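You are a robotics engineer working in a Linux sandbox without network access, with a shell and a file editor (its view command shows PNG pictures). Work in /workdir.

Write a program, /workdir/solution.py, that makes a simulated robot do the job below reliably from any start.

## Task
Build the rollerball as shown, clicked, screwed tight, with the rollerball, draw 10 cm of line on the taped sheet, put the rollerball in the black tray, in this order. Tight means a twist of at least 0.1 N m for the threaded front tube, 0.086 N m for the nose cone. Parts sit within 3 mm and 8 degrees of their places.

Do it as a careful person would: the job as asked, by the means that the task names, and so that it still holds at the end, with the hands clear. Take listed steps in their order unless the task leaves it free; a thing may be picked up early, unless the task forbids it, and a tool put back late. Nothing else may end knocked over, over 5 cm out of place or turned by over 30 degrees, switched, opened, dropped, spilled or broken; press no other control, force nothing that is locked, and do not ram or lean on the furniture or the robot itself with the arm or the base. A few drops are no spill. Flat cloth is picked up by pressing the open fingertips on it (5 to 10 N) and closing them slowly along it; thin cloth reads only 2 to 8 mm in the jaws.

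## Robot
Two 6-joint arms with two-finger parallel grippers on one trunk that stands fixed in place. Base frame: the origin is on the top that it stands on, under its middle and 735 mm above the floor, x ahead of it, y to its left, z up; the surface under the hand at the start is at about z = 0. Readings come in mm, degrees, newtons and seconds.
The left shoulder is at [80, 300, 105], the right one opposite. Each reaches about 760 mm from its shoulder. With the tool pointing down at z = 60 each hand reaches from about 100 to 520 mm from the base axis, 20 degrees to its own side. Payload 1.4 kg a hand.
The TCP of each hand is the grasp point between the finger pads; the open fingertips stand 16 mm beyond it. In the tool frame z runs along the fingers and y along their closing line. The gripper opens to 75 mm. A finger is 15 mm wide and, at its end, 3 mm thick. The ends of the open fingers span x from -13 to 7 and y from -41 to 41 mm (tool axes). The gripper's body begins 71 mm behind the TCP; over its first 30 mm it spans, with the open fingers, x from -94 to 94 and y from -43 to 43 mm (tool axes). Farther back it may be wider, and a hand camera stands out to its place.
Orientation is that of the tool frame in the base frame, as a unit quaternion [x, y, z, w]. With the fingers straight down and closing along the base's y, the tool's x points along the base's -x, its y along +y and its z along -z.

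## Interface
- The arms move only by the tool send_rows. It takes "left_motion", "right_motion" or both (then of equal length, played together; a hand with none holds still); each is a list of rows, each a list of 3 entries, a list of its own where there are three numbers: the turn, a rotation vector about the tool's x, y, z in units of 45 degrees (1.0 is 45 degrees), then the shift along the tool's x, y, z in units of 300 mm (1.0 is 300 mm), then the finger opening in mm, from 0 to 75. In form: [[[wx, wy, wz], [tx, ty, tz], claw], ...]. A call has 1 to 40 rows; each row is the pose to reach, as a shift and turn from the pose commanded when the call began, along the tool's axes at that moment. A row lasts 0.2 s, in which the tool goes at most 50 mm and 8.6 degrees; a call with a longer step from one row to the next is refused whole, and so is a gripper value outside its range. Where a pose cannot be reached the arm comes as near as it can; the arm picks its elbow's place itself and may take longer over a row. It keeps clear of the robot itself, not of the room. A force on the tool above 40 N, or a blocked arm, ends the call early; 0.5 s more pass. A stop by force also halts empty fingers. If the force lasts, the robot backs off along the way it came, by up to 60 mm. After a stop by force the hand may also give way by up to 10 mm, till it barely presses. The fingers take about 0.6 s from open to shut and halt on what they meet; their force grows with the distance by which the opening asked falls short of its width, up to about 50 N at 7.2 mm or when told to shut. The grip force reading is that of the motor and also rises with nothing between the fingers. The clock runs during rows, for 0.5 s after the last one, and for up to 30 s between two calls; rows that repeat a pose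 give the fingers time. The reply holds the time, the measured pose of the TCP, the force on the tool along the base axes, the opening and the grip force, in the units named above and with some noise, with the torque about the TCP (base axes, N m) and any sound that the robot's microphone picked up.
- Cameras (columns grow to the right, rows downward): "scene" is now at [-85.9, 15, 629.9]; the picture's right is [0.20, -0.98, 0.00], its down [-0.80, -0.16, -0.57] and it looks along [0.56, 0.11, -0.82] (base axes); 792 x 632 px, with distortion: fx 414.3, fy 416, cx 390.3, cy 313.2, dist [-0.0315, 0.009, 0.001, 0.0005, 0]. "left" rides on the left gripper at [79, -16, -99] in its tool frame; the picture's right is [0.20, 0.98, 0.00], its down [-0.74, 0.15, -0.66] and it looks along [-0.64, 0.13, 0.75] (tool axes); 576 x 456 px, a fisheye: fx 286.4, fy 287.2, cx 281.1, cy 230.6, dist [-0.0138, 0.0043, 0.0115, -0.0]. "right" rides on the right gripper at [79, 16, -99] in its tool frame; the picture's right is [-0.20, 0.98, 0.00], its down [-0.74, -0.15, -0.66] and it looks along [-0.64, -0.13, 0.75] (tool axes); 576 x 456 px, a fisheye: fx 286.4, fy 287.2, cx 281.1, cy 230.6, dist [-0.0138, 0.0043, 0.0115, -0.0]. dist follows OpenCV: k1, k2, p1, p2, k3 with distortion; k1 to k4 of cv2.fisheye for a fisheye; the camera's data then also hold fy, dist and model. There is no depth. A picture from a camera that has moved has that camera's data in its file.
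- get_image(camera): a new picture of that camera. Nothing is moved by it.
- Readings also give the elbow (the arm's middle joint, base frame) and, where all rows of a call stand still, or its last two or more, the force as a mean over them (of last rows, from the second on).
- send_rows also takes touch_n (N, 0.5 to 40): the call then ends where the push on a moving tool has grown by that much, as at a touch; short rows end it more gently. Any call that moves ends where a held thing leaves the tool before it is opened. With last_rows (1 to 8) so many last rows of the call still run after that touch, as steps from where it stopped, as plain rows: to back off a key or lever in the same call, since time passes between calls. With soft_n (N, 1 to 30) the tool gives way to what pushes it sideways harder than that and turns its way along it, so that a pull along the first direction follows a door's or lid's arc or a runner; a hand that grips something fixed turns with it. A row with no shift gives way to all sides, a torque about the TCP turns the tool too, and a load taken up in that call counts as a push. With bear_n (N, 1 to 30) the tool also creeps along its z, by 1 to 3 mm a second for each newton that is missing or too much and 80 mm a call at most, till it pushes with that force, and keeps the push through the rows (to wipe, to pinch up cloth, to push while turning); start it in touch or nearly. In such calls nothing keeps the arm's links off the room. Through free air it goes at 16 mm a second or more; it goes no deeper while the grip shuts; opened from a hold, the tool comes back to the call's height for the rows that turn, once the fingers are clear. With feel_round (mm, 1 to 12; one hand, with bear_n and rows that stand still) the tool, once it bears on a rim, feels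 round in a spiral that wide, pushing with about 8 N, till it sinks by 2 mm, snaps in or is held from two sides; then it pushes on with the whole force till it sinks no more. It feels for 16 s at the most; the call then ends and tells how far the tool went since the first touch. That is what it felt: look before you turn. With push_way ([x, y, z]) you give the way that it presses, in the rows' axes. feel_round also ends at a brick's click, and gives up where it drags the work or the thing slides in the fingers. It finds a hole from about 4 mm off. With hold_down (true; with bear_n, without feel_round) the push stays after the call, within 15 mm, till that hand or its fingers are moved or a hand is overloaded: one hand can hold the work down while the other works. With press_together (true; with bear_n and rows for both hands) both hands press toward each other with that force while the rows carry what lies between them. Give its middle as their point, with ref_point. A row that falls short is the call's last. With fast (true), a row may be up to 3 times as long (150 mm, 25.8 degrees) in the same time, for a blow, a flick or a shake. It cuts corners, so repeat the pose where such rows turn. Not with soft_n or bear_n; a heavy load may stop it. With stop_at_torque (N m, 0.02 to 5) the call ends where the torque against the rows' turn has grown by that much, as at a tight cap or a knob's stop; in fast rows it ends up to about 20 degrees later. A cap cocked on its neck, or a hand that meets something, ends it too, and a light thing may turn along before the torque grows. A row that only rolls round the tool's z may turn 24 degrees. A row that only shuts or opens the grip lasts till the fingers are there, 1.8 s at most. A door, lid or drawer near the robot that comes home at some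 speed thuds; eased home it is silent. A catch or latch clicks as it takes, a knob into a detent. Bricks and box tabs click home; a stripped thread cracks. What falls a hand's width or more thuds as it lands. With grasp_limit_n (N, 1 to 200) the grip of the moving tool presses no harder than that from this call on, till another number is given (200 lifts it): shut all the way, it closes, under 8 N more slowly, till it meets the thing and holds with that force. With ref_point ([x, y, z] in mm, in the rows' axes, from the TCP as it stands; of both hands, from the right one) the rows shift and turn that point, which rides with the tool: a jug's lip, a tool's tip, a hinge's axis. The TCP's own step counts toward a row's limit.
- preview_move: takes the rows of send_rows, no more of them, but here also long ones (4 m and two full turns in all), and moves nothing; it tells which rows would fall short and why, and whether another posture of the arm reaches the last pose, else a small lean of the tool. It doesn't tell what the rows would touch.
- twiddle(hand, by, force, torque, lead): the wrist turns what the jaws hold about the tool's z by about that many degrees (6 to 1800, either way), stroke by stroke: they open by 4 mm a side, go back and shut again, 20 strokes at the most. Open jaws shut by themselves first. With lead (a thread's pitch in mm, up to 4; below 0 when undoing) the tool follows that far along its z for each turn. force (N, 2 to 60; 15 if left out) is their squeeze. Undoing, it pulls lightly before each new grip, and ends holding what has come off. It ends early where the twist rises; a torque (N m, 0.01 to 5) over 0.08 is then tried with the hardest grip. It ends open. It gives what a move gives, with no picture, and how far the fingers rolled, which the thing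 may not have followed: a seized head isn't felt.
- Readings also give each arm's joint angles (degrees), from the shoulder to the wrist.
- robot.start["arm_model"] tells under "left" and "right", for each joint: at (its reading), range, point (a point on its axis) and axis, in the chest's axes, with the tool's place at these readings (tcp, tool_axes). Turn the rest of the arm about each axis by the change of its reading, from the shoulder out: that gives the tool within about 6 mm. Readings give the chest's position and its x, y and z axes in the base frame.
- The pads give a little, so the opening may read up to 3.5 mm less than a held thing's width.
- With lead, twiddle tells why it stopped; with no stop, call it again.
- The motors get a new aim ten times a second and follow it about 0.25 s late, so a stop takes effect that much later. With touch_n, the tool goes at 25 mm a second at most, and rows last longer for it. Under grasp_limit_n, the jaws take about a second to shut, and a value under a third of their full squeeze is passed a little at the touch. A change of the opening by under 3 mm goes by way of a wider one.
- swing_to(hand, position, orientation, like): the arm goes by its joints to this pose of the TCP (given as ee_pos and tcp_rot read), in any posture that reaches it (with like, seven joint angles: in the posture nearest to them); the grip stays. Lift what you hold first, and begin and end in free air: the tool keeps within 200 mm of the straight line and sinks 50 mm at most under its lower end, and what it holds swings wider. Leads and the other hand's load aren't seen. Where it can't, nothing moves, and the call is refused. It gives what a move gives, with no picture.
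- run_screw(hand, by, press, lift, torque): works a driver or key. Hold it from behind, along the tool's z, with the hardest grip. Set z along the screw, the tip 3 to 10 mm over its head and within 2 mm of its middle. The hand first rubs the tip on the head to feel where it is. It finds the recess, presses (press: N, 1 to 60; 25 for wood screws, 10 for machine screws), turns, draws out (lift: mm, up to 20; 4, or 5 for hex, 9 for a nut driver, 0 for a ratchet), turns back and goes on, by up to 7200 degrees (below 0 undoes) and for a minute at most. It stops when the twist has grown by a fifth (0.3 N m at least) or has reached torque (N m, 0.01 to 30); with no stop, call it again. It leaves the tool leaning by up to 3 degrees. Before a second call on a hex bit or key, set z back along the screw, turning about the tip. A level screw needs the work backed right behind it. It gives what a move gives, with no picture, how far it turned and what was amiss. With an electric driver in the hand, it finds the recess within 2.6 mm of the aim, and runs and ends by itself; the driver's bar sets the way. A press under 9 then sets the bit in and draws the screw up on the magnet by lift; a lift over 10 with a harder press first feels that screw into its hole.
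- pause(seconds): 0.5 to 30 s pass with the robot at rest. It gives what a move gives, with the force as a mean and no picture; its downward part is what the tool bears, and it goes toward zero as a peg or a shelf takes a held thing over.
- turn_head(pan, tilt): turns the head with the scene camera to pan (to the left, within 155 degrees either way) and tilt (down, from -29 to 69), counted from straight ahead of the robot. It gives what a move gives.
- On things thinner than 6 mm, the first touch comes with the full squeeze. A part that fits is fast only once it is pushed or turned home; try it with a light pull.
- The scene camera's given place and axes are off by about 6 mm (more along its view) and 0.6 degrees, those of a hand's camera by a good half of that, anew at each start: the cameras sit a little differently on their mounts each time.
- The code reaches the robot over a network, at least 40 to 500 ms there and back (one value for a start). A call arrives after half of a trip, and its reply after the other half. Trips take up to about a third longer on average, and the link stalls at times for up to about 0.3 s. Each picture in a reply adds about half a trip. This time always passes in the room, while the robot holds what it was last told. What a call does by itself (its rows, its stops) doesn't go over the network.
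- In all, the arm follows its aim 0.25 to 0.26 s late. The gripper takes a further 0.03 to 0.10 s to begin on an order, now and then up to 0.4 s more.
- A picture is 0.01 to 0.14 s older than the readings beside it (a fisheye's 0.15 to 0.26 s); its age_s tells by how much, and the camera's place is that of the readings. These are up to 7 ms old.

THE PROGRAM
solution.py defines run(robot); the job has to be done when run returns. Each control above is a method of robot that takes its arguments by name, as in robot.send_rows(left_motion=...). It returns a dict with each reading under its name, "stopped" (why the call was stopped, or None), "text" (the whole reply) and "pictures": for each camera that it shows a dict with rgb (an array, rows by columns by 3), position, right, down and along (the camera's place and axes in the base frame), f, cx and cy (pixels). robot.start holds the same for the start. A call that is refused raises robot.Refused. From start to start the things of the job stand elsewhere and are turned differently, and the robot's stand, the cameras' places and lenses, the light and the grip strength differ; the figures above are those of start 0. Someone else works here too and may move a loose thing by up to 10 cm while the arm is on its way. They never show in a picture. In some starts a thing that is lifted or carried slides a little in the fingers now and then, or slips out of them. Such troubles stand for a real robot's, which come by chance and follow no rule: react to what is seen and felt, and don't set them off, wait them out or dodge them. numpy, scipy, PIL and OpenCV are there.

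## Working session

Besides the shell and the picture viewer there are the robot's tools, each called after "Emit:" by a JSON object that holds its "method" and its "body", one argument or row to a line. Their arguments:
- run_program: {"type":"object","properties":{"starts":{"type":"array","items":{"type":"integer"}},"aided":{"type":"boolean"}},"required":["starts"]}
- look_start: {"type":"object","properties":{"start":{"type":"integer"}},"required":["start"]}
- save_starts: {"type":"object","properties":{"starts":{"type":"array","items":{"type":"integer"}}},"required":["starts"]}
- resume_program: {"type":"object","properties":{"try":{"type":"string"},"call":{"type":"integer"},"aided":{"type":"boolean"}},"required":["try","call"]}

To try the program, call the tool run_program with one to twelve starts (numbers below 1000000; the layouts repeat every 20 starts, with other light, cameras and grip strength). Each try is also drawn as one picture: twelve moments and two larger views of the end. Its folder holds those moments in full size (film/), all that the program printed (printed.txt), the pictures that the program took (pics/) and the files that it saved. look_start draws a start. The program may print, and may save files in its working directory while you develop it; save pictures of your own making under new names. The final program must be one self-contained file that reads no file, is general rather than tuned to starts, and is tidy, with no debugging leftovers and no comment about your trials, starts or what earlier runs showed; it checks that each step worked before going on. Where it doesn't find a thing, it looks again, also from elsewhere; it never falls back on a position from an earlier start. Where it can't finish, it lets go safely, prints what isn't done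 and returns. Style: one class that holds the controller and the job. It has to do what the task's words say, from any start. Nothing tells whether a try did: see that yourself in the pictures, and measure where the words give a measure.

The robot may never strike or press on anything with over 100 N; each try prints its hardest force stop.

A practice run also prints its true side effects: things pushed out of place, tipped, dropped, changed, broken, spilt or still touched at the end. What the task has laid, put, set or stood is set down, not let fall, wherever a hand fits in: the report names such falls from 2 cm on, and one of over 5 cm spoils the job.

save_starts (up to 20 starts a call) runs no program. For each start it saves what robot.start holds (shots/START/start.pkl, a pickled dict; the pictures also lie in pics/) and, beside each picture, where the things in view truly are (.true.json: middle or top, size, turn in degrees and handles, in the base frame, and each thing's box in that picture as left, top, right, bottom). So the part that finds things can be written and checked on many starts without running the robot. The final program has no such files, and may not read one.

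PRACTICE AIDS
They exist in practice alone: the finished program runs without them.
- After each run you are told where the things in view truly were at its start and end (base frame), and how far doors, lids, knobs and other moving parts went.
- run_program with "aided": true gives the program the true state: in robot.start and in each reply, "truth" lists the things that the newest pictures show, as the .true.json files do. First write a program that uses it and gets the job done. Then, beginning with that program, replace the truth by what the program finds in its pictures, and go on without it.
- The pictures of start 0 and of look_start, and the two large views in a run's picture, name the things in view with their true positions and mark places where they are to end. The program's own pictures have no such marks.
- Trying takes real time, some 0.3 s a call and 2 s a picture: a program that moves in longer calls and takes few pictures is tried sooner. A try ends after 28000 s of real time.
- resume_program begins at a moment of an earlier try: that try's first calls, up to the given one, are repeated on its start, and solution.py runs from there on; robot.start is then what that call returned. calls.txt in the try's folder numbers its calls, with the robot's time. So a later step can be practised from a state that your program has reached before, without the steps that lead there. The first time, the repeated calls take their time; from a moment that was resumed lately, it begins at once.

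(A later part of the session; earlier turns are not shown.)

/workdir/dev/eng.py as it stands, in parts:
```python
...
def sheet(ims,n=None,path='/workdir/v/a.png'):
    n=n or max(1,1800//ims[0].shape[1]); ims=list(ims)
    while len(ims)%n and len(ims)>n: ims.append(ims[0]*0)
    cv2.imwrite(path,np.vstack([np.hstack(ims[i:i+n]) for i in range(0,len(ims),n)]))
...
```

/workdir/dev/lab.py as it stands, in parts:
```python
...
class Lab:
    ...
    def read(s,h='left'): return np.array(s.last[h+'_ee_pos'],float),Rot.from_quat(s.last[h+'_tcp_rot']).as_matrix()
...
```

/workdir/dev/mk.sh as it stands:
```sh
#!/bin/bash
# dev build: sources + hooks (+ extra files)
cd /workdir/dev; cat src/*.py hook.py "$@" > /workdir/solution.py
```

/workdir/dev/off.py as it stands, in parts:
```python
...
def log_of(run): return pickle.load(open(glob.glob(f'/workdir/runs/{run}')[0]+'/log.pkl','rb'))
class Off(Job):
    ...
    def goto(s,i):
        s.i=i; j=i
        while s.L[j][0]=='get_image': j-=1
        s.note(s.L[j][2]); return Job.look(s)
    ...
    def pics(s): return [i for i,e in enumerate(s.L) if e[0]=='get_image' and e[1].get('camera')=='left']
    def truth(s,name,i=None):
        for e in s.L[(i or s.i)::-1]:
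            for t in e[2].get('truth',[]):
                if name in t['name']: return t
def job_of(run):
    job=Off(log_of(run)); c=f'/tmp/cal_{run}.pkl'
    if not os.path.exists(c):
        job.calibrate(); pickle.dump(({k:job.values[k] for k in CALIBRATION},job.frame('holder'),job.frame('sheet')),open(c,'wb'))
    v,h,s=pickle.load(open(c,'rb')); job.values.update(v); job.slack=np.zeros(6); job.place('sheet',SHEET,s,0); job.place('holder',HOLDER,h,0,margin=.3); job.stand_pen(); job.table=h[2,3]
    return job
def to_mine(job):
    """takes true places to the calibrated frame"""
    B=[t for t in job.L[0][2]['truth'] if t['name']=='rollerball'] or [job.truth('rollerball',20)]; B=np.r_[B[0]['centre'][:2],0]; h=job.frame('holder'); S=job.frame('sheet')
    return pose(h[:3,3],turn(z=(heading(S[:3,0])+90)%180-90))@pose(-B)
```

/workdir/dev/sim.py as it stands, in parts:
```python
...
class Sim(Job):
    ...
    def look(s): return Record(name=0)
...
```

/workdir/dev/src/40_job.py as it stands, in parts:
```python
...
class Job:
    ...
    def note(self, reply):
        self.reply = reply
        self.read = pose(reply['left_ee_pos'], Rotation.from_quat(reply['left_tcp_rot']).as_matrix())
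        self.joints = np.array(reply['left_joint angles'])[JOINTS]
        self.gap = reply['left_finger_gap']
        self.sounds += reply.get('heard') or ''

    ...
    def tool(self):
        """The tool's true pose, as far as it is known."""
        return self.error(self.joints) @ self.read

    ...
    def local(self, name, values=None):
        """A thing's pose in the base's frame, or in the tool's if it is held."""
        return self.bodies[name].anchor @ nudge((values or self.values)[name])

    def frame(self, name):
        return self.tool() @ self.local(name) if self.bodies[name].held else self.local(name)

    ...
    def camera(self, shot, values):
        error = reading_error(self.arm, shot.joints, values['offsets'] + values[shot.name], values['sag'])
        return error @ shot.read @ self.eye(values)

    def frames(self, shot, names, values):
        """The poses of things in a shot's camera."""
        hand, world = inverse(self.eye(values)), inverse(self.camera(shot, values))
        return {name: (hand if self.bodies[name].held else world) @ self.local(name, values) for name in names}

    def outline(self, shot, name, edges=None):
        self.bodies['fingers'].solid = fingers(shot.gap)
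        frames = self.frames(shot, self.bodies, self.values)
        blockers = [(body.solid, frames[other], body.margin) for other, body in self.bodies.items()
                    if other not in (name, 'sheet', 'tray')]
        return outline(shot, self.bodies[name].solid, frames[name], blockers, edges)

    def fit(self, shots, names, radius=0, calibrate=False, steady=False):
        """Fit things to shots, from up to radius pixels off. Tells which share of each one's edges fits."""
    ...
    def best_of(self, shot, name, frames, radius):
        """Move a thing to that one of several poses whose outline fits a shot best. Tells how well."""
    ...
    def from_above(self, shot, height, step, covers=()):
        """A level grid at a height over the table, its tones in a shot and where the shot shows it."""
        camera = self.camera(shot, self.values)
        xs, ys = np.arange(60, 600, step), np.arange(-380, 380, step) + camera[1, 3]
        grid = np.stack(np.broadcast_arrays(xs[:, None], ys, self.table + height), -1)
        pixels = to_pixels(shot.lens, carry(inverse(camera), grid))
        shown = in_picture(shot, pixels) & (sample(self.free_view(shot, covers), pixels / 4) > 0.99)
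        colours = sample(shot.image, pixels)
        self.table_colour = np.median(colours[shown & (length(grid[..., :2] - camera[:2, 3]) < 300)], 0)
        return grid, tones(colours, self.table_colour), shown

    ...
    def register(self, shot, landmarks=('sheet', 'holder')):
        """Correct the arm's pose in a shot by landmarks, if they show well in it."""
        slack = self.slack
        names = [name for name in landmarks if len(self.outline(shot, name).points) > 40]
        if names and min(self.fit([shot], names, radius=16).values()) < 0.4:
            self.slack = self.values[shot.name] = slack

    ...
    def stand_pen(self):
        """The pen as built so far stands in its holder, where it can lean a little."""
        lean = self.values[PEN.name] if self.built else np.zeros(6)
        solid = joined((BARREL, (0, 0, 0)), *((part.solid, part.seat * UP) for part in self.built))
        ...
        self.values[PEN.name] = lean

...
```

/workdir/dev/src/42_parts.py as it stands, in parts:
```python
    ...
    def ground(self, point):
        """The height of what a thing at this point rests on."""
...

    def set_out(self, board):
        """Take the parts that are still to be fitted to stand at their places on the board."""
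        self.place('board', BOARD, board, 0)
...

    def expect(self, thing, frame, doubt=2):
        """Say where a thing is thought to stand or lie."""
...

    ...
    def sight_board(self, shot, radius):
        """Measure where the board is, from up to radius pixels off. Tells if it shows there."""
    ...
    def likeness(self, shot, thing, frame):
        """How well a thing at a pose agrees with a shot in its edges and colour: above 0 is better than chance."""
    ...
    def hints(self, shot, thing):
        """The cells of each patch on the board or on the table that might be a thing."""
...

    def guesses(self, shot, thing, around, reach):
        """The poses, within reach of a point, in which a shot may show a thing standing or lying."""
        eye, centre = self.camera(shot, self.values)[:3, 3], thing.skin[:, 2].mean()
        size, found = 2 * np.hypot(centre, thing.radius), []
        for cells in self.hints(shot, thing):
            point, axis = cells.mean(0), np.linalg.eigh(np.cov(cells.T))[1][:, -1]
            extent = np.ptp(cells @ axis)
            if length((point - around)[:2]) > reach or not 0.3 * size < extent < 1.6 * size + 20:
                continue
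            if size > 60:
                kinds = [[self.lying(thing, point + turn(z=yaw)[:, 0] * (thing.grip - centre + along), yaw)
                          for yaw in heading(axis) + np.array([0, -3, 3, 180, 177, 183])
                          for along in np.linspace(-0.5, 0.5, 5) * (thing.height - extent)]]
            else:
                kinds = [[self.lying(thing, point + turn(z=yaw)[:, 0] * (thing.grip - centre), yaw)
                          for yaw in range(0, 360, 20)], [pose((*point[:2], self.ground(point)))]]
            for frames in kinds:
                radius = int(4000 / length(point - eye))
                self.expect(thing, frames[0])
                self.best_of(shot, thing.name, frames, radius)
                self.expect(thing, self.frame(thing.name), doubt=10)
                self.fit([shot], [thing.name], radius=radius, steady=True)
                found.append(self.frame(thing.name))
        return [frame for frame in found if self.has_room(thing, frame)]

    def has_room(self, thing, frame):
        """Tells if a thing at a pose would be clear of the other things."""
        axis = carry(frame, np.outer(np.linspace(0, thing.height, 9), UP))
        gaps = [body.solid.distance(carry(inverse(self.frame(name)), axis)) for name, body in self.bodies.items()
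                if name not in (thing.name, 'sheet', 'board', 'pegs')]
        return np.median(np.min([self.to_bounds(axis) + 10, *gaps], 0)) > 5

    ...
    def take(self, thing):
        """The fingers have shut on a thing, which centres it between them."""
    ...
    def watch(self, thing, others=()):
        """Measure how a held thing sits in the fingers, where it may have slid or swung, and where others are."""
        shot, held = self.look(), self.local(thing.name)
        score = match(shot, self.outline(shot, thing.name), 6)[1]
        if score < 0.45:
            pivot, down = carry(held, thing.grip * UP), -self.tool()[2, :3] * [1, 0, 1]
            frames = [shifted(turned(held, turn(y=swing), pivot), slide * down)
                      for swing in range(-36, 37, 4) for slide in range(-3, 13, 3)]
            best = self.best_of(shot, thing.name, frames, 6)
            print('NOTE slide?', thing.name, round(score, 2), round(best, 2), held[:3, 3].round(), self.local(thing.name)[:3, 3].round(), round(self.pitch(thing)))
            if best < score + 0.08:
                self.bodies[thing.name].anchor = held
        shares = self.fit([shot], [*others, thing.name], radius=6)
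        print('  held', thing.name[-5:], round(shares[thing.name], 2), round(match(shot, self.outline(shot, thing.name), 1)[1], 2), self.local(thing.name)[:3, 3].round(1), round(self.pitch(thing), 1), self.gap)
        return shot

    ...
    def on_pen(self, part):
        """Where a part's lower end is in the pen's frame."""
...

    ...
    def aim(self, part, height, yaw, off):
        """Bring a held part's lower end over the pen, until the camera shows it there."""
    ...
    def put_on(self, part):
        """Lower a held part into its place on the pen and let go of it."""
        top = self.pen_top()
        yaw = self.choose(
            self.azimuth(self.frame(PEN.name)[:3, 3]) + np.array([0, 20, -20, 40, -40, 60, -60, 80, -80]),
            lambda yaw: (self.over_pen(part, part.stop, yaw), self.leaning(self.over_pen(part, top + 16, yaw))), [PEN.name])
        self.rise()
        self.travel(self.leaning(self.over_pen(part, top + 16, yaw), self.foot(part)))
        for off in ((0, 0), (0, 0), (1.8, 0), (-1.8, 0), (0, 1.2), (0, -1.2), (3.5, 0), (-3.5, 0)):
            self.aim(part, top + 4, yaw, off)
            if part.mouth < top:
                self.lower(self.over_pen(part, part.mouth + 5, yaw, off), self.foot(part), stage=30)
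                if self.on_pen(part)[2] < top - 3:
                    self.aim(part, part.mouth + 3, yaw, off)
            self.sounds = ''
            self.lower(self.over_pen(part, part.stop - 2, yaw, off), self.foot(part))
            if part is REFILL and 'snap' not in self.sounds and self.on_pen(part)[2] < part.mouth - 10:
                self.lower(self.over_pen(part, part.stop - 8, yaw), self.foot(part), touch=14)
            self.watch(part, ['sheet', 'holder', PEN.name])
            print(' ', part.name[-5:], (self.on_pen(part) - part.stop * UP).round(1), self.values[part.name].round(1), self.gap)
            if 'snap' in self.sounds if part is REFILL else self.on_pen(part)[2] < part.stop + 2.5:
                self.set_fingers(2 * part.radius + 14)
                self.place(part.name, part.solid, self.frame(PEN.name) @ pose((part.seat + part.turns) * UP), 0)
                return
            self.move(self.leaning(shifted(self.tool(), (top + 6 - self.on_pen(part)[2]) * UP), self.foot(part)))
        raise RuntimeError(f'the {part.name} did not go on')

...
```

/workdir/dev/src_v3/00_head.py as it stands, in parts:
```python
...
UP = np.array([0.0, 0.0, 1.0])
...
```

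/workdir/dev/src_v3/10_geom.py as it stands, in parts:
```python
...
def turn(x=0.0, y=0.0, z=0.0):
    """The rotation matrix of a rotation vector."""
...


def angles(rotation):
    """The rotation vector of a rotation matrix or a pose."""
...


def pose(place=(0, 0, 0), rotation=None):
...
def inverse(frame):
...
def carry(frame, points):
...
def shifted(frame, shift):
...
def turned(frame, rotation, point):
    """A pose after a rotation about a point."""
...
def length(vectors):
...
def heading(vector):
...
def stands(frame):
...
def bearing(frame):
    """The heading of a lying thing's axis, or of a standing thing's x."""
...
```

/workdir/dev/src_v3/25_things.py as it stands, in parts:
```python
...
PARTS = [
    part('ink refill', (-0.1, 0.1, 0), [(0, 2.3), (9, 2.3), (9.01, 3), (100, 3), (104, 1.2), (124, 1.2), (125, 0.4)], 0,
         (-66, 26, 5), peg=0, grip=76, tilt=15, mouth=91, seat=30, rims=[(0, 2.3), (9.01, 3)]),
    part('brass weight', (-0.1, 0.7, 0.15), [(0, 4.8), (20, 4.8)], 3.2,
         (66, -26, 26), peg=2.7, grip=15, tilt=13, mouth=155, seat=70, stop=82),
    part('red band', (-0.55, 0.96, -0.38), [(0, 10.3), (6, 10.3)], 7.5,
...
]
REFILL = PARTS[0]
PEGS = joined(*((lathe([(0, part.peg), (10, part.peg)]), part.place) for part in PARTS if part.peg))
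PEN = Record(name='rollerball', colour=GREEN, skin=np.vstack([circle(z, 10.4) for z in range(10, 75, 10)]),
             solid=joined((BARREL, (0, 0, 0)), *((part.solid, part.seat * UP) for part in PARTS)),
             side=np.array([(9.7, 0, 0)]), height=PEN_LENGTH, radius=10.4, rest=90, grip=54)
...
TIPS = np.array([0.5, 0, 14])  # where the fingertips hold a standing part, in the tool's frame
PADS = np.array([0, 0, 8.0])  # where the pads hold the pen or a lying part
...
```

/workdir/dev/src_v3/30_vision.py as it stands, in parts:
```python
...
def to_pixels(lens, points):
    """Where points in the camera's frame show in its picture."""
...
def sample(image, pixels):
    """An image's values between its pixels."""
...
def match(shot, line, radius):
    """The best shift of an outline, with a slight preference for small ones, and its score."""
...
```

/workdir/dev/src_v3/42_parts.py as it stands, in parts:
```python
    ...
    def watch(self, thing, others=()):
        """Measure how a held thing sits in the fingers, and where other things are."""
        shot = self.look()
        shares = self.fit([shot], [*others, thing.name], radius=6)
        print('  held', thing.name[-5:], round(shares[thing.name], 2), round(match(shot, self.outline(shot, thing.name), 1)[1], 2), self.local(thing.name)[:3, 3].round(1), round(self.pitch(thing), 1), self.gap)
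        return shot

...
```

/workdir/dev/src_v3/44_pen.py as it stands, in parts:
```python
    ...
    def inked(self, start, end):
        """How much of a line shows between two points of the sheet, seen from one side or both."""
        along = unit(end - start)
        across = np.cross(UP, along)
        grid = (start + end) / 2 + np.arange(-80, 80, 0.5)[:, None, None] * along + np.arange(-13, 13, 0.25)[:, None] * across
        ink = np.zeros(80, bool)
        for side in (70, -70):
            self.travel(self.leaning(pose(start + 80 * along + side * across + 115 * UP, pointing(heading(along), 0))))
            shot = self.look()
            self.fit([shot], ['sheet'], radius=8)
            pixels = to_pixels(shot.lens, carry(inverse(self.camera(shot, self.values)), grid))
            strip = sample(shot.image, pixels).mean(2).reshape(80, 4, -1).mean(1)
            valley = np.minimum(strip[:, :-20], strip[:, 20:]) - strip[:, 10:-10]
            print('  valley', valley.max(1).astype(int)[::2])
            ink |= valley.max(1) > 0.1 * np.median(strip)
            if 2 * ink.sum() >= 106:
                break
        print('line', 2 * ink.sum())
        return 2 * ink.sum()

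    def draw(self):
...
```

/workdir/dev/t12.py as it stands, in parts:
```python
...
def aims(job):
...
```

```bash
cd /workdir/dev; python3 - <<'E'
def rep(a,b):
    global s
    assert s.count(a)==1,(a,s.count(a)); s=s.replace(a,b)
p='src/42_parts.py'; s=open(p).read()
i=s.index("    def guesses("); j=s.index("    def has_room(")
s=s[:i]+'''    def readings(self, shot, thing, cells):
        """For each way in which a patch of cells may be a thing, the poses to try."""
        point, axis = cells.mean(0), np.linalg.eigh(np.cov(cells.T))[1][:, -1]
        centre, extent = thing.skin[:, 2].mean(), np.ptp(cells @ axis)
        size = 2 * np.hypot(centre, thing.radius)

        def lying(yaws, middle):
            return [self.lying(thing, point + turn(z=yaw)[:, 0] * (thing.grip - middle), yaw) for yaw in yaws]

        if not 0.3 * size < extent < 1.6 * size + 20:
            return []
        if thing is REFILL:
            plugs = [(way, self.pixels(shot, point - way * (extent + PLUG) / 2)) for way in (axis, -axis)]
            return [lying(heading(way) + np.array([0, -2, 2]), PLUG + extent / 2) for way, plug in plugs
                    if sample(shot.image, plug[None]).mean() < 0.6 * self.table_colour.mean()]
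        if thing is PEN:
            return [lying(heading(axis) + np.array([0, -3, 3, 180, 177, 183]), centre)]
        return [lying(range(0, 360, 20), centre), [pose((*point[:2], self.ground(point)))]]

    def guesses(self, shot, thing, around, reach):
        """The poses, within reach of a point, in which a shot may show a thing standing or lying."""
        eye, found = self.camera(shot, self.values)[:3, 3], []
        for cells in self.hints(shot, thing):
            radius = int(4000 / length(cells.mean(0) - eye))
            for frames in self.readings(shot, thing, cells) if length((cells.mean(0) - around)[:2]) < reach else ():
                self.expect(thing, frames[0])
                self.best_of(shot, thing.name, frames, radius)
                self.expect(thing, self.frame(thing.name), doubt=10)
                self.fit([shot], [thing.name], radius=radius, steady=True)
                found.append(self.frame(thing.name))
        return [frame for frame in found if self.has_room(thing, frame)]

'''+s[j:]
open(p,'w').write(s)
p='src/40_job.py'; s=open(p).read()
rep('''    def frames(self, shot, names, values):''','''    def pixels(self, shot, points):
        return to_pixels(shot.lens, carry(inverse(self.camera(shot, self.values)), points))

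    def frames(self, shot, names, values):''')
rep("pixels = to_pixels(shot.lens, carry(inverse(camera), grid))","pixels = self.pixels(shot, grid)")
open(p,'w').write(s)
p='src/44_pen.py'; s=open(p).read()
rep('''            pixels = to_pixels(shot.lens, carry(inverse(self.camera(shot, self.values)), grid))
            strip = sample(shot.image, pixels)''','''            strip = sample(shot.image, self.pixels(shot, grid))''')
open(p,'w').write(s)
p='src/25_things.py'; s=open(p).read()
rep("REFILL = PARTS[0]\n","REFILL = PARTS[0]\nPLUG = 9  # the length of the refill's black end\n")
open(p,'w').write(s)
E
python3 t14.py
cat > t10.py <<'E'
from off import *
import off,time
for s,thing,key,nb in eval(sys.argv[1]):
    job=job_of(f'029_start{s}'); P=job.pics(); M=to_mine(job); b=job.truth('board',P[11]); job.set_out(pose((*carry(M,b['centre'])[:2],job.table),turn(z=b['yaw']))); job.sight_board(job.goto(P[10]),20)
    for p in PARTS[:nb]: del job.bodies[p.name]
    job.built=PARTS[:nb]; job.stand_pen(); job.i=P[-1]; t=job.truth(key); c=carry(M,t['centre']); print(s,key,c,t['tilt'],t['yaw'])
    for i in P[-5:]:
        shot=job.goto(i); job.register(shot); R=[]; t0=time.time()
        for f in job.guesses(shot,thing,job.arm.points[0],500):
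            job.dbg=None; l=job.likeness(shot,thing,f); R.append((round(float(l),2),round(length(carry(f,thing.height/2*UP)-c)),'S' if stands(f) else round(bearing(f)),job.dbg))
        R.sort(key=lambda r:-r[0]); print('  ',round(time.time()-t0),len(R),*[r for r in R if r[1]<15][:2],'X',*[r for r in R if r[1]>=15][:1])
E
python3 t10.py "[(113,PARTS[6],'cone',6),(116,PARTS[6],'cone',6),(118,PARTS[5],'ring',5),(119,PEN,'rollerball',7)]" | sed 's/array//g'
```

```text
True
46 1.2 3 (0.19, 2, -126, array([0.58, 0.21, 0.53, 0.7 ])) X (0.13, 164, 100, array([0.62, 0.27, 1.84, 1.  ])) (0.12, 221, -82, array([0.64, 0.23, 2.32, 1.  ]))
48 1.3 4 (0.22, 2, -126, array([0.53, 0.21, 0.34, 1.  ])) X (0.17, 186, 100, array([0.69, 0.3 , 1.79, 1.  ])) (0.13, 164, 100, array([0.63, 0.27, 1.86, 1.  ]))
50 0.8 1 X (0.2, 181, 99, array([0.58, 0.25, 1.21, 1.  ]))
52 0.9 1 X (0.09, 217, -83, array([0.63, 0.26, 2.19, 1.  ]))
71 1.3 3 (0.2, 2, -126, array([0.51, 0.21, 0.39, 1.  ])) X (0.02, 147, 98, array([0.36, 0.23, 1.06, 1.  ])) (-0.08, 331, 179, array([0.47, 0.44, 1.06, 1.  ]))
73 1.0 3 X (0.18, 227, 99, array([0.62, 0.27, 1.46, 1.  ])) (0.02, 332, 180, array([0.6 , 0.48, 0.84, 1.  ]))
80 1.3 2 (0.13, 2, -125, array([0.54, 0.28, 1.18, 1.  ])) X (-0.08, 134, -66, array([0.16, 0.25, 0.35, 0.46]))
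84 1.3 1 (0.13, 8, -126, array([0.47, 0.24, 0.26, 1.  ])) X
92 1.2 4 (0.28, 6, -126, array([0.58, 0.18, 0.42, 0.95])) X (0.1, 215, -81, array([0.62, 0.21, 2.38, 0.91])) (-0.04, 195, -146, array([0.27, 0.22, 0.78, 0.8 ]))
113 cone [264.35 235.58   8.19] 106 -47.0
   3 12 X (0.21, 15, -128, ([0.48, 0.16, 1.  , 1.  ]))
   4 22 (0.15, 8, 'S', ([0.5 , 0.25, 0.61, 1.  ])) (0.14, 2, -126, ([0.46, 0.22, 0.64, 1.  ])) X (0.04, 211, -89, ([0.48, 0.26, 1.57, 1.  ]))
   4 20 (0.17, 2, -131, ([0.43, 0.17, 0.82, 1.  ])) (-0.08, 6, 'S', ([0.32, 0.3 , 0.77, 0.96])) X (0.17, 134, 68, ([0.5 , 0.14, 1.59, 1.  ]))
   5 36 (0.09, 4, -118, ([0.35, 0.15, 0.71, 1.  ])) (0.07, 9, 'S', ([0.34, 0.17, 0.65, 1.  ])) X (0.15, 188, 16, ([0.71, 0.34, 1.15, 0.63]))
   3 14 X (0.01, 183, 94, ([0.38, 0.27, 0.75, 1.  ]))
116 cone [317.7  236.08  38.9 ] 0 55.0
   5 33 (0.13, 4, 'S', ([0.43, 0.2 , 0.76, 1.  ])) (0.11, 12, 154, ([0.37, 0.17, 0.68, 0.99])) X (0.05, 78, -43, ([0.43, 0.25, 0.5 , 0.61]))
   4 22 (-0.04, 4, 'S', ([0.37, 0.23, 1.49, 1.  ])) (-0.15, 13, -175, ([0.23, 0.21, 1.46, 1.  ])) X (0.01, 54, 'S', ([0.31, 0.2 , 0.92, 1.  ]))
   3 18 X (-0.02, 74, 90, ([0.28, 0.22, 0.8 , 0.45]))
   4 24 (0.02, 4, 'S', ([0.36, 0.21, 1.15, 1.  ])) (-0.06, 10, 149, ([0.26, 0.21, 1.11, 1.  ])) X (0.09, 229, 'S', ([0.67, 0.41, 1.21, 0.7 ]))
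   4 16 X (0.07, 492, -4, ([0.34, 0.17, 0.64, 1.  ]))
118 ring [313.48 399.31  29.72] 0 -88.0
   4 22 (0.51, 2, 'S', ([0.83, 0.22, 0.19, 1.  ])) (0.3, 4, -143, ([0.64, 0.24, 0.09, 1.  ])) X (0.09, 247, 76, ([0.56, 0.28, 1.58, 0.98]))
   5 32 (0.51, 3, 'S', ([0.82, 0.21, 0.2 , 1.  ])) (0.42, 4, -142, ([0.74, 0.22, 0.19, 1.  ])) X (0.09, 270, -134, ([0.59, 0.4 , 0.47, 1.  ]))
   3 20 (0.54, 3, 'S', ([0.83, 0.19, 0.39, 1.  ])) (0.29, 4, 80, ([0.63, 0.24, 0.2 , 1.  ])) X (0.04, 375, 117, ([0.33, 0.16, 1.19, 1.  ]))
   8 51 (0.42, 3, 'S', ([0.73, 0.2 , 0.63, 1.  ])) (0.39, 4, 19, ([0.7 , 0.21, 0.75, 1.  ])) X (0.14, 266, 40, ([0.39, 0.16, 0.41, 1.  ]))
   4 19 X (0.22, 465, -136, ([0.66, 0.28, 1.44, 1.  ]))
119 rollerball [320.19 230.95  10.06] 89 164.0
   2 1 X (-0.55, 102, 134, ([0.19, 0.21, 4.49, 0.97]))
   2 1 X (0.23, 16, -99, ([0.58, 0.23, 1.11, 1.  ]))
   1 0 X
   3 2 X (0.22, 28, -101, ([0.57, 0.24, 0.78, 1.  ]))
   2 1 X (0.12, 32, -102, ([0.59, 0.31, 1.46, 1.  ]))
```

```bash
cd /workdir/dev; cat > t16.py <<'E'
from off import *
from t12 import aims
import off,time
for run in sys.argv[1:]:
    job=job_of(run)
    for i,k,d,tl in aims(job):
        p=PARTS[k]; job.built=PARTS[:k]; out=[]; base=None
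        for sw,sl in ((0,0),(0,3),(0,7),(15,0),(-25,4)):
            job.slack=np.zeros(6); shot=job.goto(i); job.values[PEN.name]=np.zeros(6); job.stand_pen(); job.register(shot)
            for q in PARTS: job.bodies.pop(q.name,None)
            if base is None: job.expect(p,pose(carry(job.tool(),TIPS)-p.grip*UP)); job.take(p)
            else: job.expect(p,shifted(job.tool()@turned(base,turn(y=sw),carry(base,p.grip*UP)),sl*UP)); job.take(p)
            s0=match(shot,job.outline(shot,p.name),6)[1]
            job.i=i-1; so=sys.stdout; sys.stdout=open('/dev/null','w'); job.watch(p,['sheet','holder',PEN.name]); sys.stdout=so
            if base is None: base=job.local(p.name)
            e=(inverse(base)@job.local(p.name)); out.append(f"{s0:.2f} x{e[0,3]:.1f} z{e[2,3]:.1f} a{angles(e)[1]:.0f} |")
        print(run[-3:],p.name[-5:],*out)
E
python3 t16.py 029_start102 029_start104 2>&1 | tail -20
```

```text
102 efill 0.50 x0.0 z0.0 a0 | 0.50 x-1.2 z2.0 a1 | 0.50 x-0.4 z9.0 a-0 | 0.35 x-0.2 z0.3 a-0 | 0.38 x-1.6 z2.1 a3 |
102 eight 0.56 x0.0 z0.0 a0 | 0.57 x-1.1 z1.5 a-1 | 0.30 x-1.3 z1.7 a-1 | 0.43 x-1.1 z1.6 a-1 | 0.32 x-1.2 z1.6 a-1 |
102  band 0.57 x0.0 z0.0 a0 | 0.58 x-0.7 z0.6 a1 | 0.36 x-0.8 z-3.6 a24 | 0.52 x-2.2 z-0.7 a18 | 0.49 x-0.4 z3.5 a-24 |
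102  tube 0.61 x0.0 z0.0 a0 | 0.60 x-0.1 z0.2 a-0 | 0.47 x0.2 z6.4 a1 | 0.53 x-2.3 z1.4 a7 | 0.35 x0.0 z-0.1 a0 |
102 leeve 0.51 x0.0 z0.0 a0 | 0.46 x-0.1 z0.1 a-0 | 0.33 x-7.5 z5.6 a37 | 0.47 x-1.0 z-0.9 a13 | 0.21 x0.2 z-0.3 a0 |
102  ring 0.41 x0.0 z0.0 a0 | 0.41 x-0.6 z0.5 a1 | 0.27 x-0.9 z0.5 a3 | 0.46 x-2.4 z-0.5 a15 | 0.32 x-0.7 z0.4 a3 |
102  cone 0.54 x0.0 z0.0 a0 | 0.53 x-0.5 z0.8 a-1 | 0.33 x0.1 z0.0 a-1 | 0.45 x0.7 z-0.5 a-2 | 0.45 x3.5 z5.2 a-26 |
104 efill 0.59 x0.0 z0.0 a0 | 0.59 x-1.0 z1.6 a1 | 0.53 x-0.9 z7.2 a1 | 0.43 x7.2 z2.8 a-8 | 0.50 x28.1 z10.4 a-29 |
104 eight 0.58 x0.0 z0.0 a0 | 0.57 x-0.2 z0.2 a0 | 0.38 x-0.0 z-0.0 a1 | 0.49 x-0.6 z2.2 a15 | 0.30 x-0.1 z-0.0 a3 |
104  band 0.53 x0.0 z0.0 a0 | 0.55 x-0.7 z0.7 a2 | 0.30 x-3.0 z8.6 a40 | 0.45 x-0.8 z0.7 a3 | 0.41 x-0.9 z0.7 a3 |
104  tube 0.57 x0.0 z0.0 a0 | 0.47 x-2.1 z3.1 a2 | 0.46 x-1.2 z5.4 a1 | 0.47 x-2.8 z1.7 a6 | 0.30 x0.1 z-0.1 a0 |
104 leeve 0.47 x0.0 z0.0 a0 | 0.44 x-6.7 z5.0 a34 | 0.29 x-3.7 z2.8 a33 | 0.43 x-5.6 z4.1 a33 | 0.27 x0.2 z-0.2 a0 |
104  ring 0.47 x0.0 z0.0 a0 | 0.49 x-0.7 z0.7 a1 | 0.34 x-0.0 z1.6 a-11 | 0.47 x-0.5 z-1.7 a13 | 0.48 x-0.3 z2.8 a-20 |
104  cone 0.63 x0.0 z0.0 a0 | 0.61 x-0.6 z0.8 a-1 | 0.27 x-0.3 z0.5 a-1 | 0.51 x-1.7 z-0.1 a14 | 0.50 x5.1 z3.6 a-24 |
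```

```bash
cd /workdir/dev; cat > t17.py <<'E'
from off import *
TN={'brass weight':'brass balance weight'}
for run in sys.argv[1:]:
    try: job=job_of(run); M=to_mine(job)
    except Exception as e: print(run,'skip',e); continue
    L=job.L; T={}; held=None; out=[]
    for i,(n,kw,r) in enumerate(L):
        if n=='get_image':
            new={t['name']:t for t in r.get('truth',[]) if 'centre' in t}; T.update(new)
            if held and held[0] in new and job.gap>1.5:
                t=new[held[0]]; job.slack=np.zeros(6); c=carry(inverse(job.tool()),carry(M,t['centre'])); held[2].append(c-held[1])
        elif n=='send_rows':
            was=job.gap; job.note(r); g=kw['left_motion'][-1][2]
            if g==0 and not held and job.gap>1.5:
                tip=carry(job.tool(),TIPS); names=[TN.get(p.name,p.name) for p in PARTS+[PEN] if abs(2*p.radius-1.5-job.gap)<2.5]
                names=[n for n in names if n in T]
                if names: n=min(names,key=lambda n:length(carry(M,T[n]['centre'])-tip)); held=[n,carry(inverse(job.tool()),carry(M,T[n]['centre'])),[]]
            elif (g>0 or job.gap<1.5) and held:
                if held[2]: out.append(f"{held[0][-4:]}:"+'/'.join(f'{length(d[[0,2]]):.0f}' for d in held[2][:4])+('!' if g==0 else ''))
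                held=None
    print(run[-3:],*out,flush=True)
E
cd ../runs; A=$(ls -d 027* 029* | tr '\n' ' '); cd ../dev; python3 t17.py $(echo $A | cut -d' ' -f1-10) > /tmp/a.txt 2>&1 & python3 t17.py $(echo $A | cut -d' ' -f11-) > /tmp/b.txt 2>&1; wait; cat /tmp/a.txt /tmp/b.txt | cut -c1-250
```

```text
rt0
rt1 fill:9/9/10/10 ight:5/5
t10 fill:3/3/3 ight:2/3/2 band:5/5/5/5 tube:3/4/4/4 eeve:2/2/3/2 ring:3/3/4/3 cone:3/3/3/3
t19 fill:6/6/6/6 ight:3/3/3 band:7/7/7/7 tube:4/5/4 eeve:3/4/4/3 ring:5/6/5/6
rt2 fill:5/4/4/4 ight:2/2/3
rt3 fill:4/4/4/4 ight:1/1/2 band:2/2/2/2 tube:3/2/4 eeve:1/1/0/1 ring:2/1/2/2 cone:0/0/1/1 ball:1 band:1/8/7/7
rt4
rt7 fill:11/11/10 ight:7/7/7
100 fill:5/5/4
101 fill:8/9/8 ight:7/7/7 band:13/12/13/12 tube:10/10 eeve:9/8/8/9 ring:9/9/9/9 cone:9/8 ball:0
102 fill:4/5 ight:2/3 band:5/5/5/5 tube:4/4/4/4 eeve:3/3/3/3 ring:3/3/3 cone:3/4/3 ball:0 ball:0/1/1/4
104 fill:2/1 ight:2/2/2 band:3/4/3/2 tube:3/2 eeve:2/2/3/2 ring:3/3/3/2 cone:2/3 ball:1 ball:1/1/1/1
105 fill:1/2/0 ight:2/2/1 band:3/3/2/2 tube:2/1/1 eeve:2/3/2/2
107 fill:10/10/10 ight:7/8/7 band:12/12/12/12 tube:10/10/10 eeve:9/9/9/9 ring:10/10/10/9 cone:9/9/8/9 ball:0
110 fill:6/5/5/5 ight:3/3/3/3 band:6/5/6/6 tube:5/5/5/5 eeve:4/3/4/4 ring:5/5/5/5 cone:5/5/5/6 ball:0
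112 fill:5/5/5 ight:4/5/4
113
116 fill:1/1/1 ight:0/1 band:3/3/3/4 tube:2/2/2 eeve:1/1/2/1 ring:1/1/1/1
118 fill:5/5/5 ight:2/3/2/3 band:5/5/5/6 tube:5/4 eeve:4/3/3/3
119 fill:9/9/9/9 ight:2/2/2/3 band:11/10/11/11 tube:6/5/7 eeve:5/4/4/4 ring:8/8/9/9 cone:6/6 ball:1 ball:1!
```

```bash
cd /workdir/dev; python3 - <<'E'
from off import *
L=log_of('029_start119'); on=False
for i,(n,kw,r) in enumerate(L):
    if i<300: continue
    if n=='send_rows':
        g=kw['left_motion'][-1][2]
        if g==0 and r['left_finger_gap']<1.5: k=i; break
for i in range(k-22,k+2):
    n,kw,r=L[i]
    if n=='send_rows': print(i,r['time'],len(kw['left_motion']),kw['left_motion'][-1][2],{a:b for a,b in kw.items() if a!='left_motion'},r['left_ee_pos'],r['left_finger_gap'],r['left_gripper_force'],r.get('heard'),(r['stopped'] or '')[:150])
    else: print(i,[(t['centre'],t['tilt'],t['yaw']) for t in r['truth'] if t['name']=='rollerball'])
E
cat ../runs/029_start119/printed.txt | tail -5 | cut -c1-300; ls ../runs/029_start119
```

```text
329 561.5 3 0.0 {'grasp_limit_n': 200} [270.5, 357.7, 67.4] 18.7 53.8 None 
330 563.4 6 0.0 {} [269.1, 358.6, 106.2] 18.7 54.2 None 
331 [([269.0, 361.0, 92.0], 1, -90.0)]
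332 569.8 23 0.0 {} [283.7, 294.5, 109.8] 18.7 54.5 None 
333 572.9 12 0.0 {} [309.9, 237.9, 91.7] 18.7 53.9 None 
334 574.0 2 0.0 {} [309.6, 237.7, 68.9] 18.7 55.1 None 
335 576.2 2 0.0 {'touch_n': 4} [309.9, 239.0, 38.1] 18.7 54.3 None 
336 577.4 2 0.0 {'touch_n': 4} [309.6, 239.3, 36.8] 18.5 54.2 None stopped in row 1 (left hand): the force on the tool changed by as much as was asked; the commanded pose now lies on the row's line, as far along as th
337 578.5 2 0.0 {'touch_n': 4} [310.0, 240.2, 36.4] 18.5 53.8 None stopped in row 1 (left hand): the force on the tool changed by as much as was asked; the commanded pose now lies on the row's line, as far along as th
338 580.0 3 31.8 {'grasp_limit_n': 200} [309.9, 239.4, 36.9] 31.5 0.1 None 
339 581.1 2 31.8 {} [310.0, 239.2, 60.6] 31.5 0.1 None 
340 582.4 3 31.8 {} [310.4, 238.7, 93.0] 31.5 0.0 None 
341 584.4 6 42.8 {} [311.0, 244.4, 91.7] 42.5 0.0 None 
342 585.5 2 42.8 {} [310.9, 244.5, 76.7] 42.5 0.0 None 
343 [([312.0, 249.0, 11.0], 91, 166.0)]
344 587.5 2 42.8 {} [308.8, 244.8, 47.0] 42.5 0.0 None 
345 588.6 2 42.8 {} [309.0, 244.4, 21.7] 42.5 0.1 None 
346 [([312.0, 249.0, 11.0], 91, 166.0)]
347 590.7 2 42.8 {} [308.7, 245.2, 18.1] 42.5 0.2 None 
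348 592.2 3 0.0 {'grasp_limit_n': 200} [308.7, 245.2, 18.1] 17.4 54.2 None 
349 594.1 6 0.0 {} [308.6, 245.7, 56.7] 17.4 53.8 None 
350 [([311.0, 249.0, 49.0], 91, 166.0)]
351 596.3 3 0.0 {} [309.0, 245.3, 91.1] 0.0 37.3 thud 
352 597.2 2 0.0 {} [309.2, 245.2, 91.0] 0.0 37.1 None stopped in row 1 (left hand): the held thing left the tool; the commanded pose is now the measured one
GAVE UP c 353 a move was stopped in row 1 (left hand): the held thing left the tool; the commanded pose is now the measured one travel gap 0.0
calls 364 pics 65 t 610.7 cpu 47 real 1482
calls.txt
film
film.png
fit_001.jpg
fit_002.jpg
fit_003.jpg
fit_004.jpg
fit_005.jpg
fit_006.jpg
fit_007.jpg
fit_008.jpg
fit_009.jpg
fit_010.jpg
fit_011.jpg
fit_012.jpg
fit_013.jpg
fit_014.jpg
fit_015.jpg
fit_016.jpg
fit_017.jpg
fit_018.jpg
fit_019.jpg
fit_020.jpg
fit_021.jpg
fit_022.jpg
fit_023.jpg
fit_024.jpg
fit_025.jpg
fit_026.jpg
fit_027.jpg
fit_028.jpg
fit_029.jpg
fit_030.jpg
fit_031.jpg
fit_032.jpg
fit_033.jpg
fit_034.jpg
fit_035.jpg
fit_036.jpg
fit_037.jpg
fit_038.jpg
fit_039.jpg
fit_040.jpg
fit_041.jpg
fit_042.jpg
fit_043.jpg
fit_044.jpg
fit_045.jpg
fit_046.jpg
fit_047.jpg
fit_048.jpg
fit_049.jpg
fit_050.jpg
fit_051.jpg
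fit_052.jpg
fit_053.jpg
fit_054.jpg
fit_055.jpg
fit_056.jpg
fit_057.jpg
fit_058.jpg
fit_059.jpg
fit_060.jpg
fit_061.jpg
fit_062.jpg
fit_063.jpg
fit_064.jpg
fit_065.jpg
fit_066.jpg
fit_067.jpg
fit_068.jpg
fit_069.jpg
fit_070.jpg
fit_071.jpg
fit_072.jpg
fit_073.jpg
log.pkl
out.txt
pics
printed.txt
solution.py
```

```bash
cd /workdir/dev; cat > t18.py <<'E'
from off import *
import off,time
ims=[]
for run in sys.argv[1:]:
    job=job_of(run); M=to_mine(job); p=PEN; L=job.L
    for i in job.pics():
        if i<300: continue
        j=i
        while L[j][0]=='get_image': j-=1
        if not(16<L[j][2]['left_finger_gap']<20 and L[j][1]['left_motion'][-1][2]==0): continue
        t=job.truth('rollerball',i)
        if t['centre'][2]>75 and t['tilt']<10: pitch=55
        elif t['tilt']>10: pitch=120
        else: continue
        out=[]; base=None
        for sw,sl in ((0,0),(0,4),(0,9),(8,0),(-8,0),(18,0),(-25,4)):
            job.slack=np.zeros(6); shot=job.goto(i)
            if base is None: f=pose(PADS,turn(y=180+pitch))@pose(-54*UP); job.expect(p,job.tool()@f); job.take(p)
            else: job.expect(p,shifted(job.tool()@turned(base,turn(y=sw),carry(base,p.grip*UP)),sl*UP)); job.take(p)
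            s0=match(shot,job.outline(shot,p.name),6)[1]
            job.i=i-1; so=sys.stdout; sys.stdout=open('/dev/null','w'); job.watch(p); sys.stdout=so
            if base is None: base=job.local(p.name); ims.append(draw(shot,[(job.outline(shot,p.name).pixels,(0,0,255))],k=1))
            e=(inverse(base)@job.local(p.name)); tip=carry(e,155*UP)-155*UP; out.append(f"{s0:.2f} x{tip[0]:.1f} z{tip[2]:.1f} a{angles(e)[1]:.0f} |")
        print(run[-3:],i,pitch,*out)
sheet(ims[:6],3)
E
python3 t18.py 029_start102 029_start104 029_start119 2>&1 | tail -20
```

```text
Still running in the background as job /tmp/bash_jobs.1000/922dd081f0df (pid 7481).
```

```bash
ps aux | grep t18 | head -3; kill -- -$(cat /tmp/bash_jobs.1000/922dd081f0df/pid); cd /workdir/dev; cat > t19.py <<'E'
from off import *
import time,cProfile
job=job_of('029_start102'); i=job.pics()[-2]; shot=job.goto(i); p=PEN
f=pose(PADS,turn(y=300))@pose(-54*UP); job.expect(p,job.tool()@f); job.take(p)
print(list(job.bodies))
t0=time.time(); l=job.outline(shot,p.name); print(time.time()-t0,len(l.points))
E
python3 t19.py
```

```text
agent     7604  0.0  0.0   4320  2640 ?        S    02:22   0:00 grep t18
['sheet', 'holder', 'rollerball', 'fingers']
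0.12005734443664551 337
```

```bash
cd /workdir/dev; python3 - <<'E'
def rep(a,b):
    global s
    assert s.count(a)==1,(a,s.count(a)); s=s.replace(a,b)
p='src/42_parts.py'; s=open(p).read()
i=s.index('        """Measure how a held thing sits in the fingers, where it may'); j=s.index("        shares = self.fit([shot], [*others, thing.name], radius=6)")
s=s[:i]+'''        """Measure how a held thing sits in the fingers, and where other things are."""
        shot = self.look()
'''+s[j:]
rep('''        for off in ((0, 0), (0, 0), (1.8, 0), (-1.8, 0), (0, 1.2), (0, -1.2), (3.5, 0), (-3.5, 0)):
            self.aim(part, top + 4, yaw, off)
''','''        for tries, off in enumerate(((0, 0), (0, 0), (1.8, 0), (-1.8, 0), (0, 1.2), (0, -1.2), (3.5, 0), (-3.5, 0))):
            self.aim(part, top + 4 + tries, yaw, off)
''')
rep("(top + 6 - self.on_pen(part)[2]) * UP)","(top + 6 + tries - self.on_pen(part)[2]) * UP)")
open(p,'w').write(s)
E
python3 sim.py "[13]"; ./mk.sh
```

```text
13 alib.calibrate#2 boardlooks4 traylooks5 overboard1 fill.pick#55t40 fill.put_on#4 band.pick#15t5 cone.pick#3t0 cone.put_on#4 {('rball', 'pick'): -9}
```

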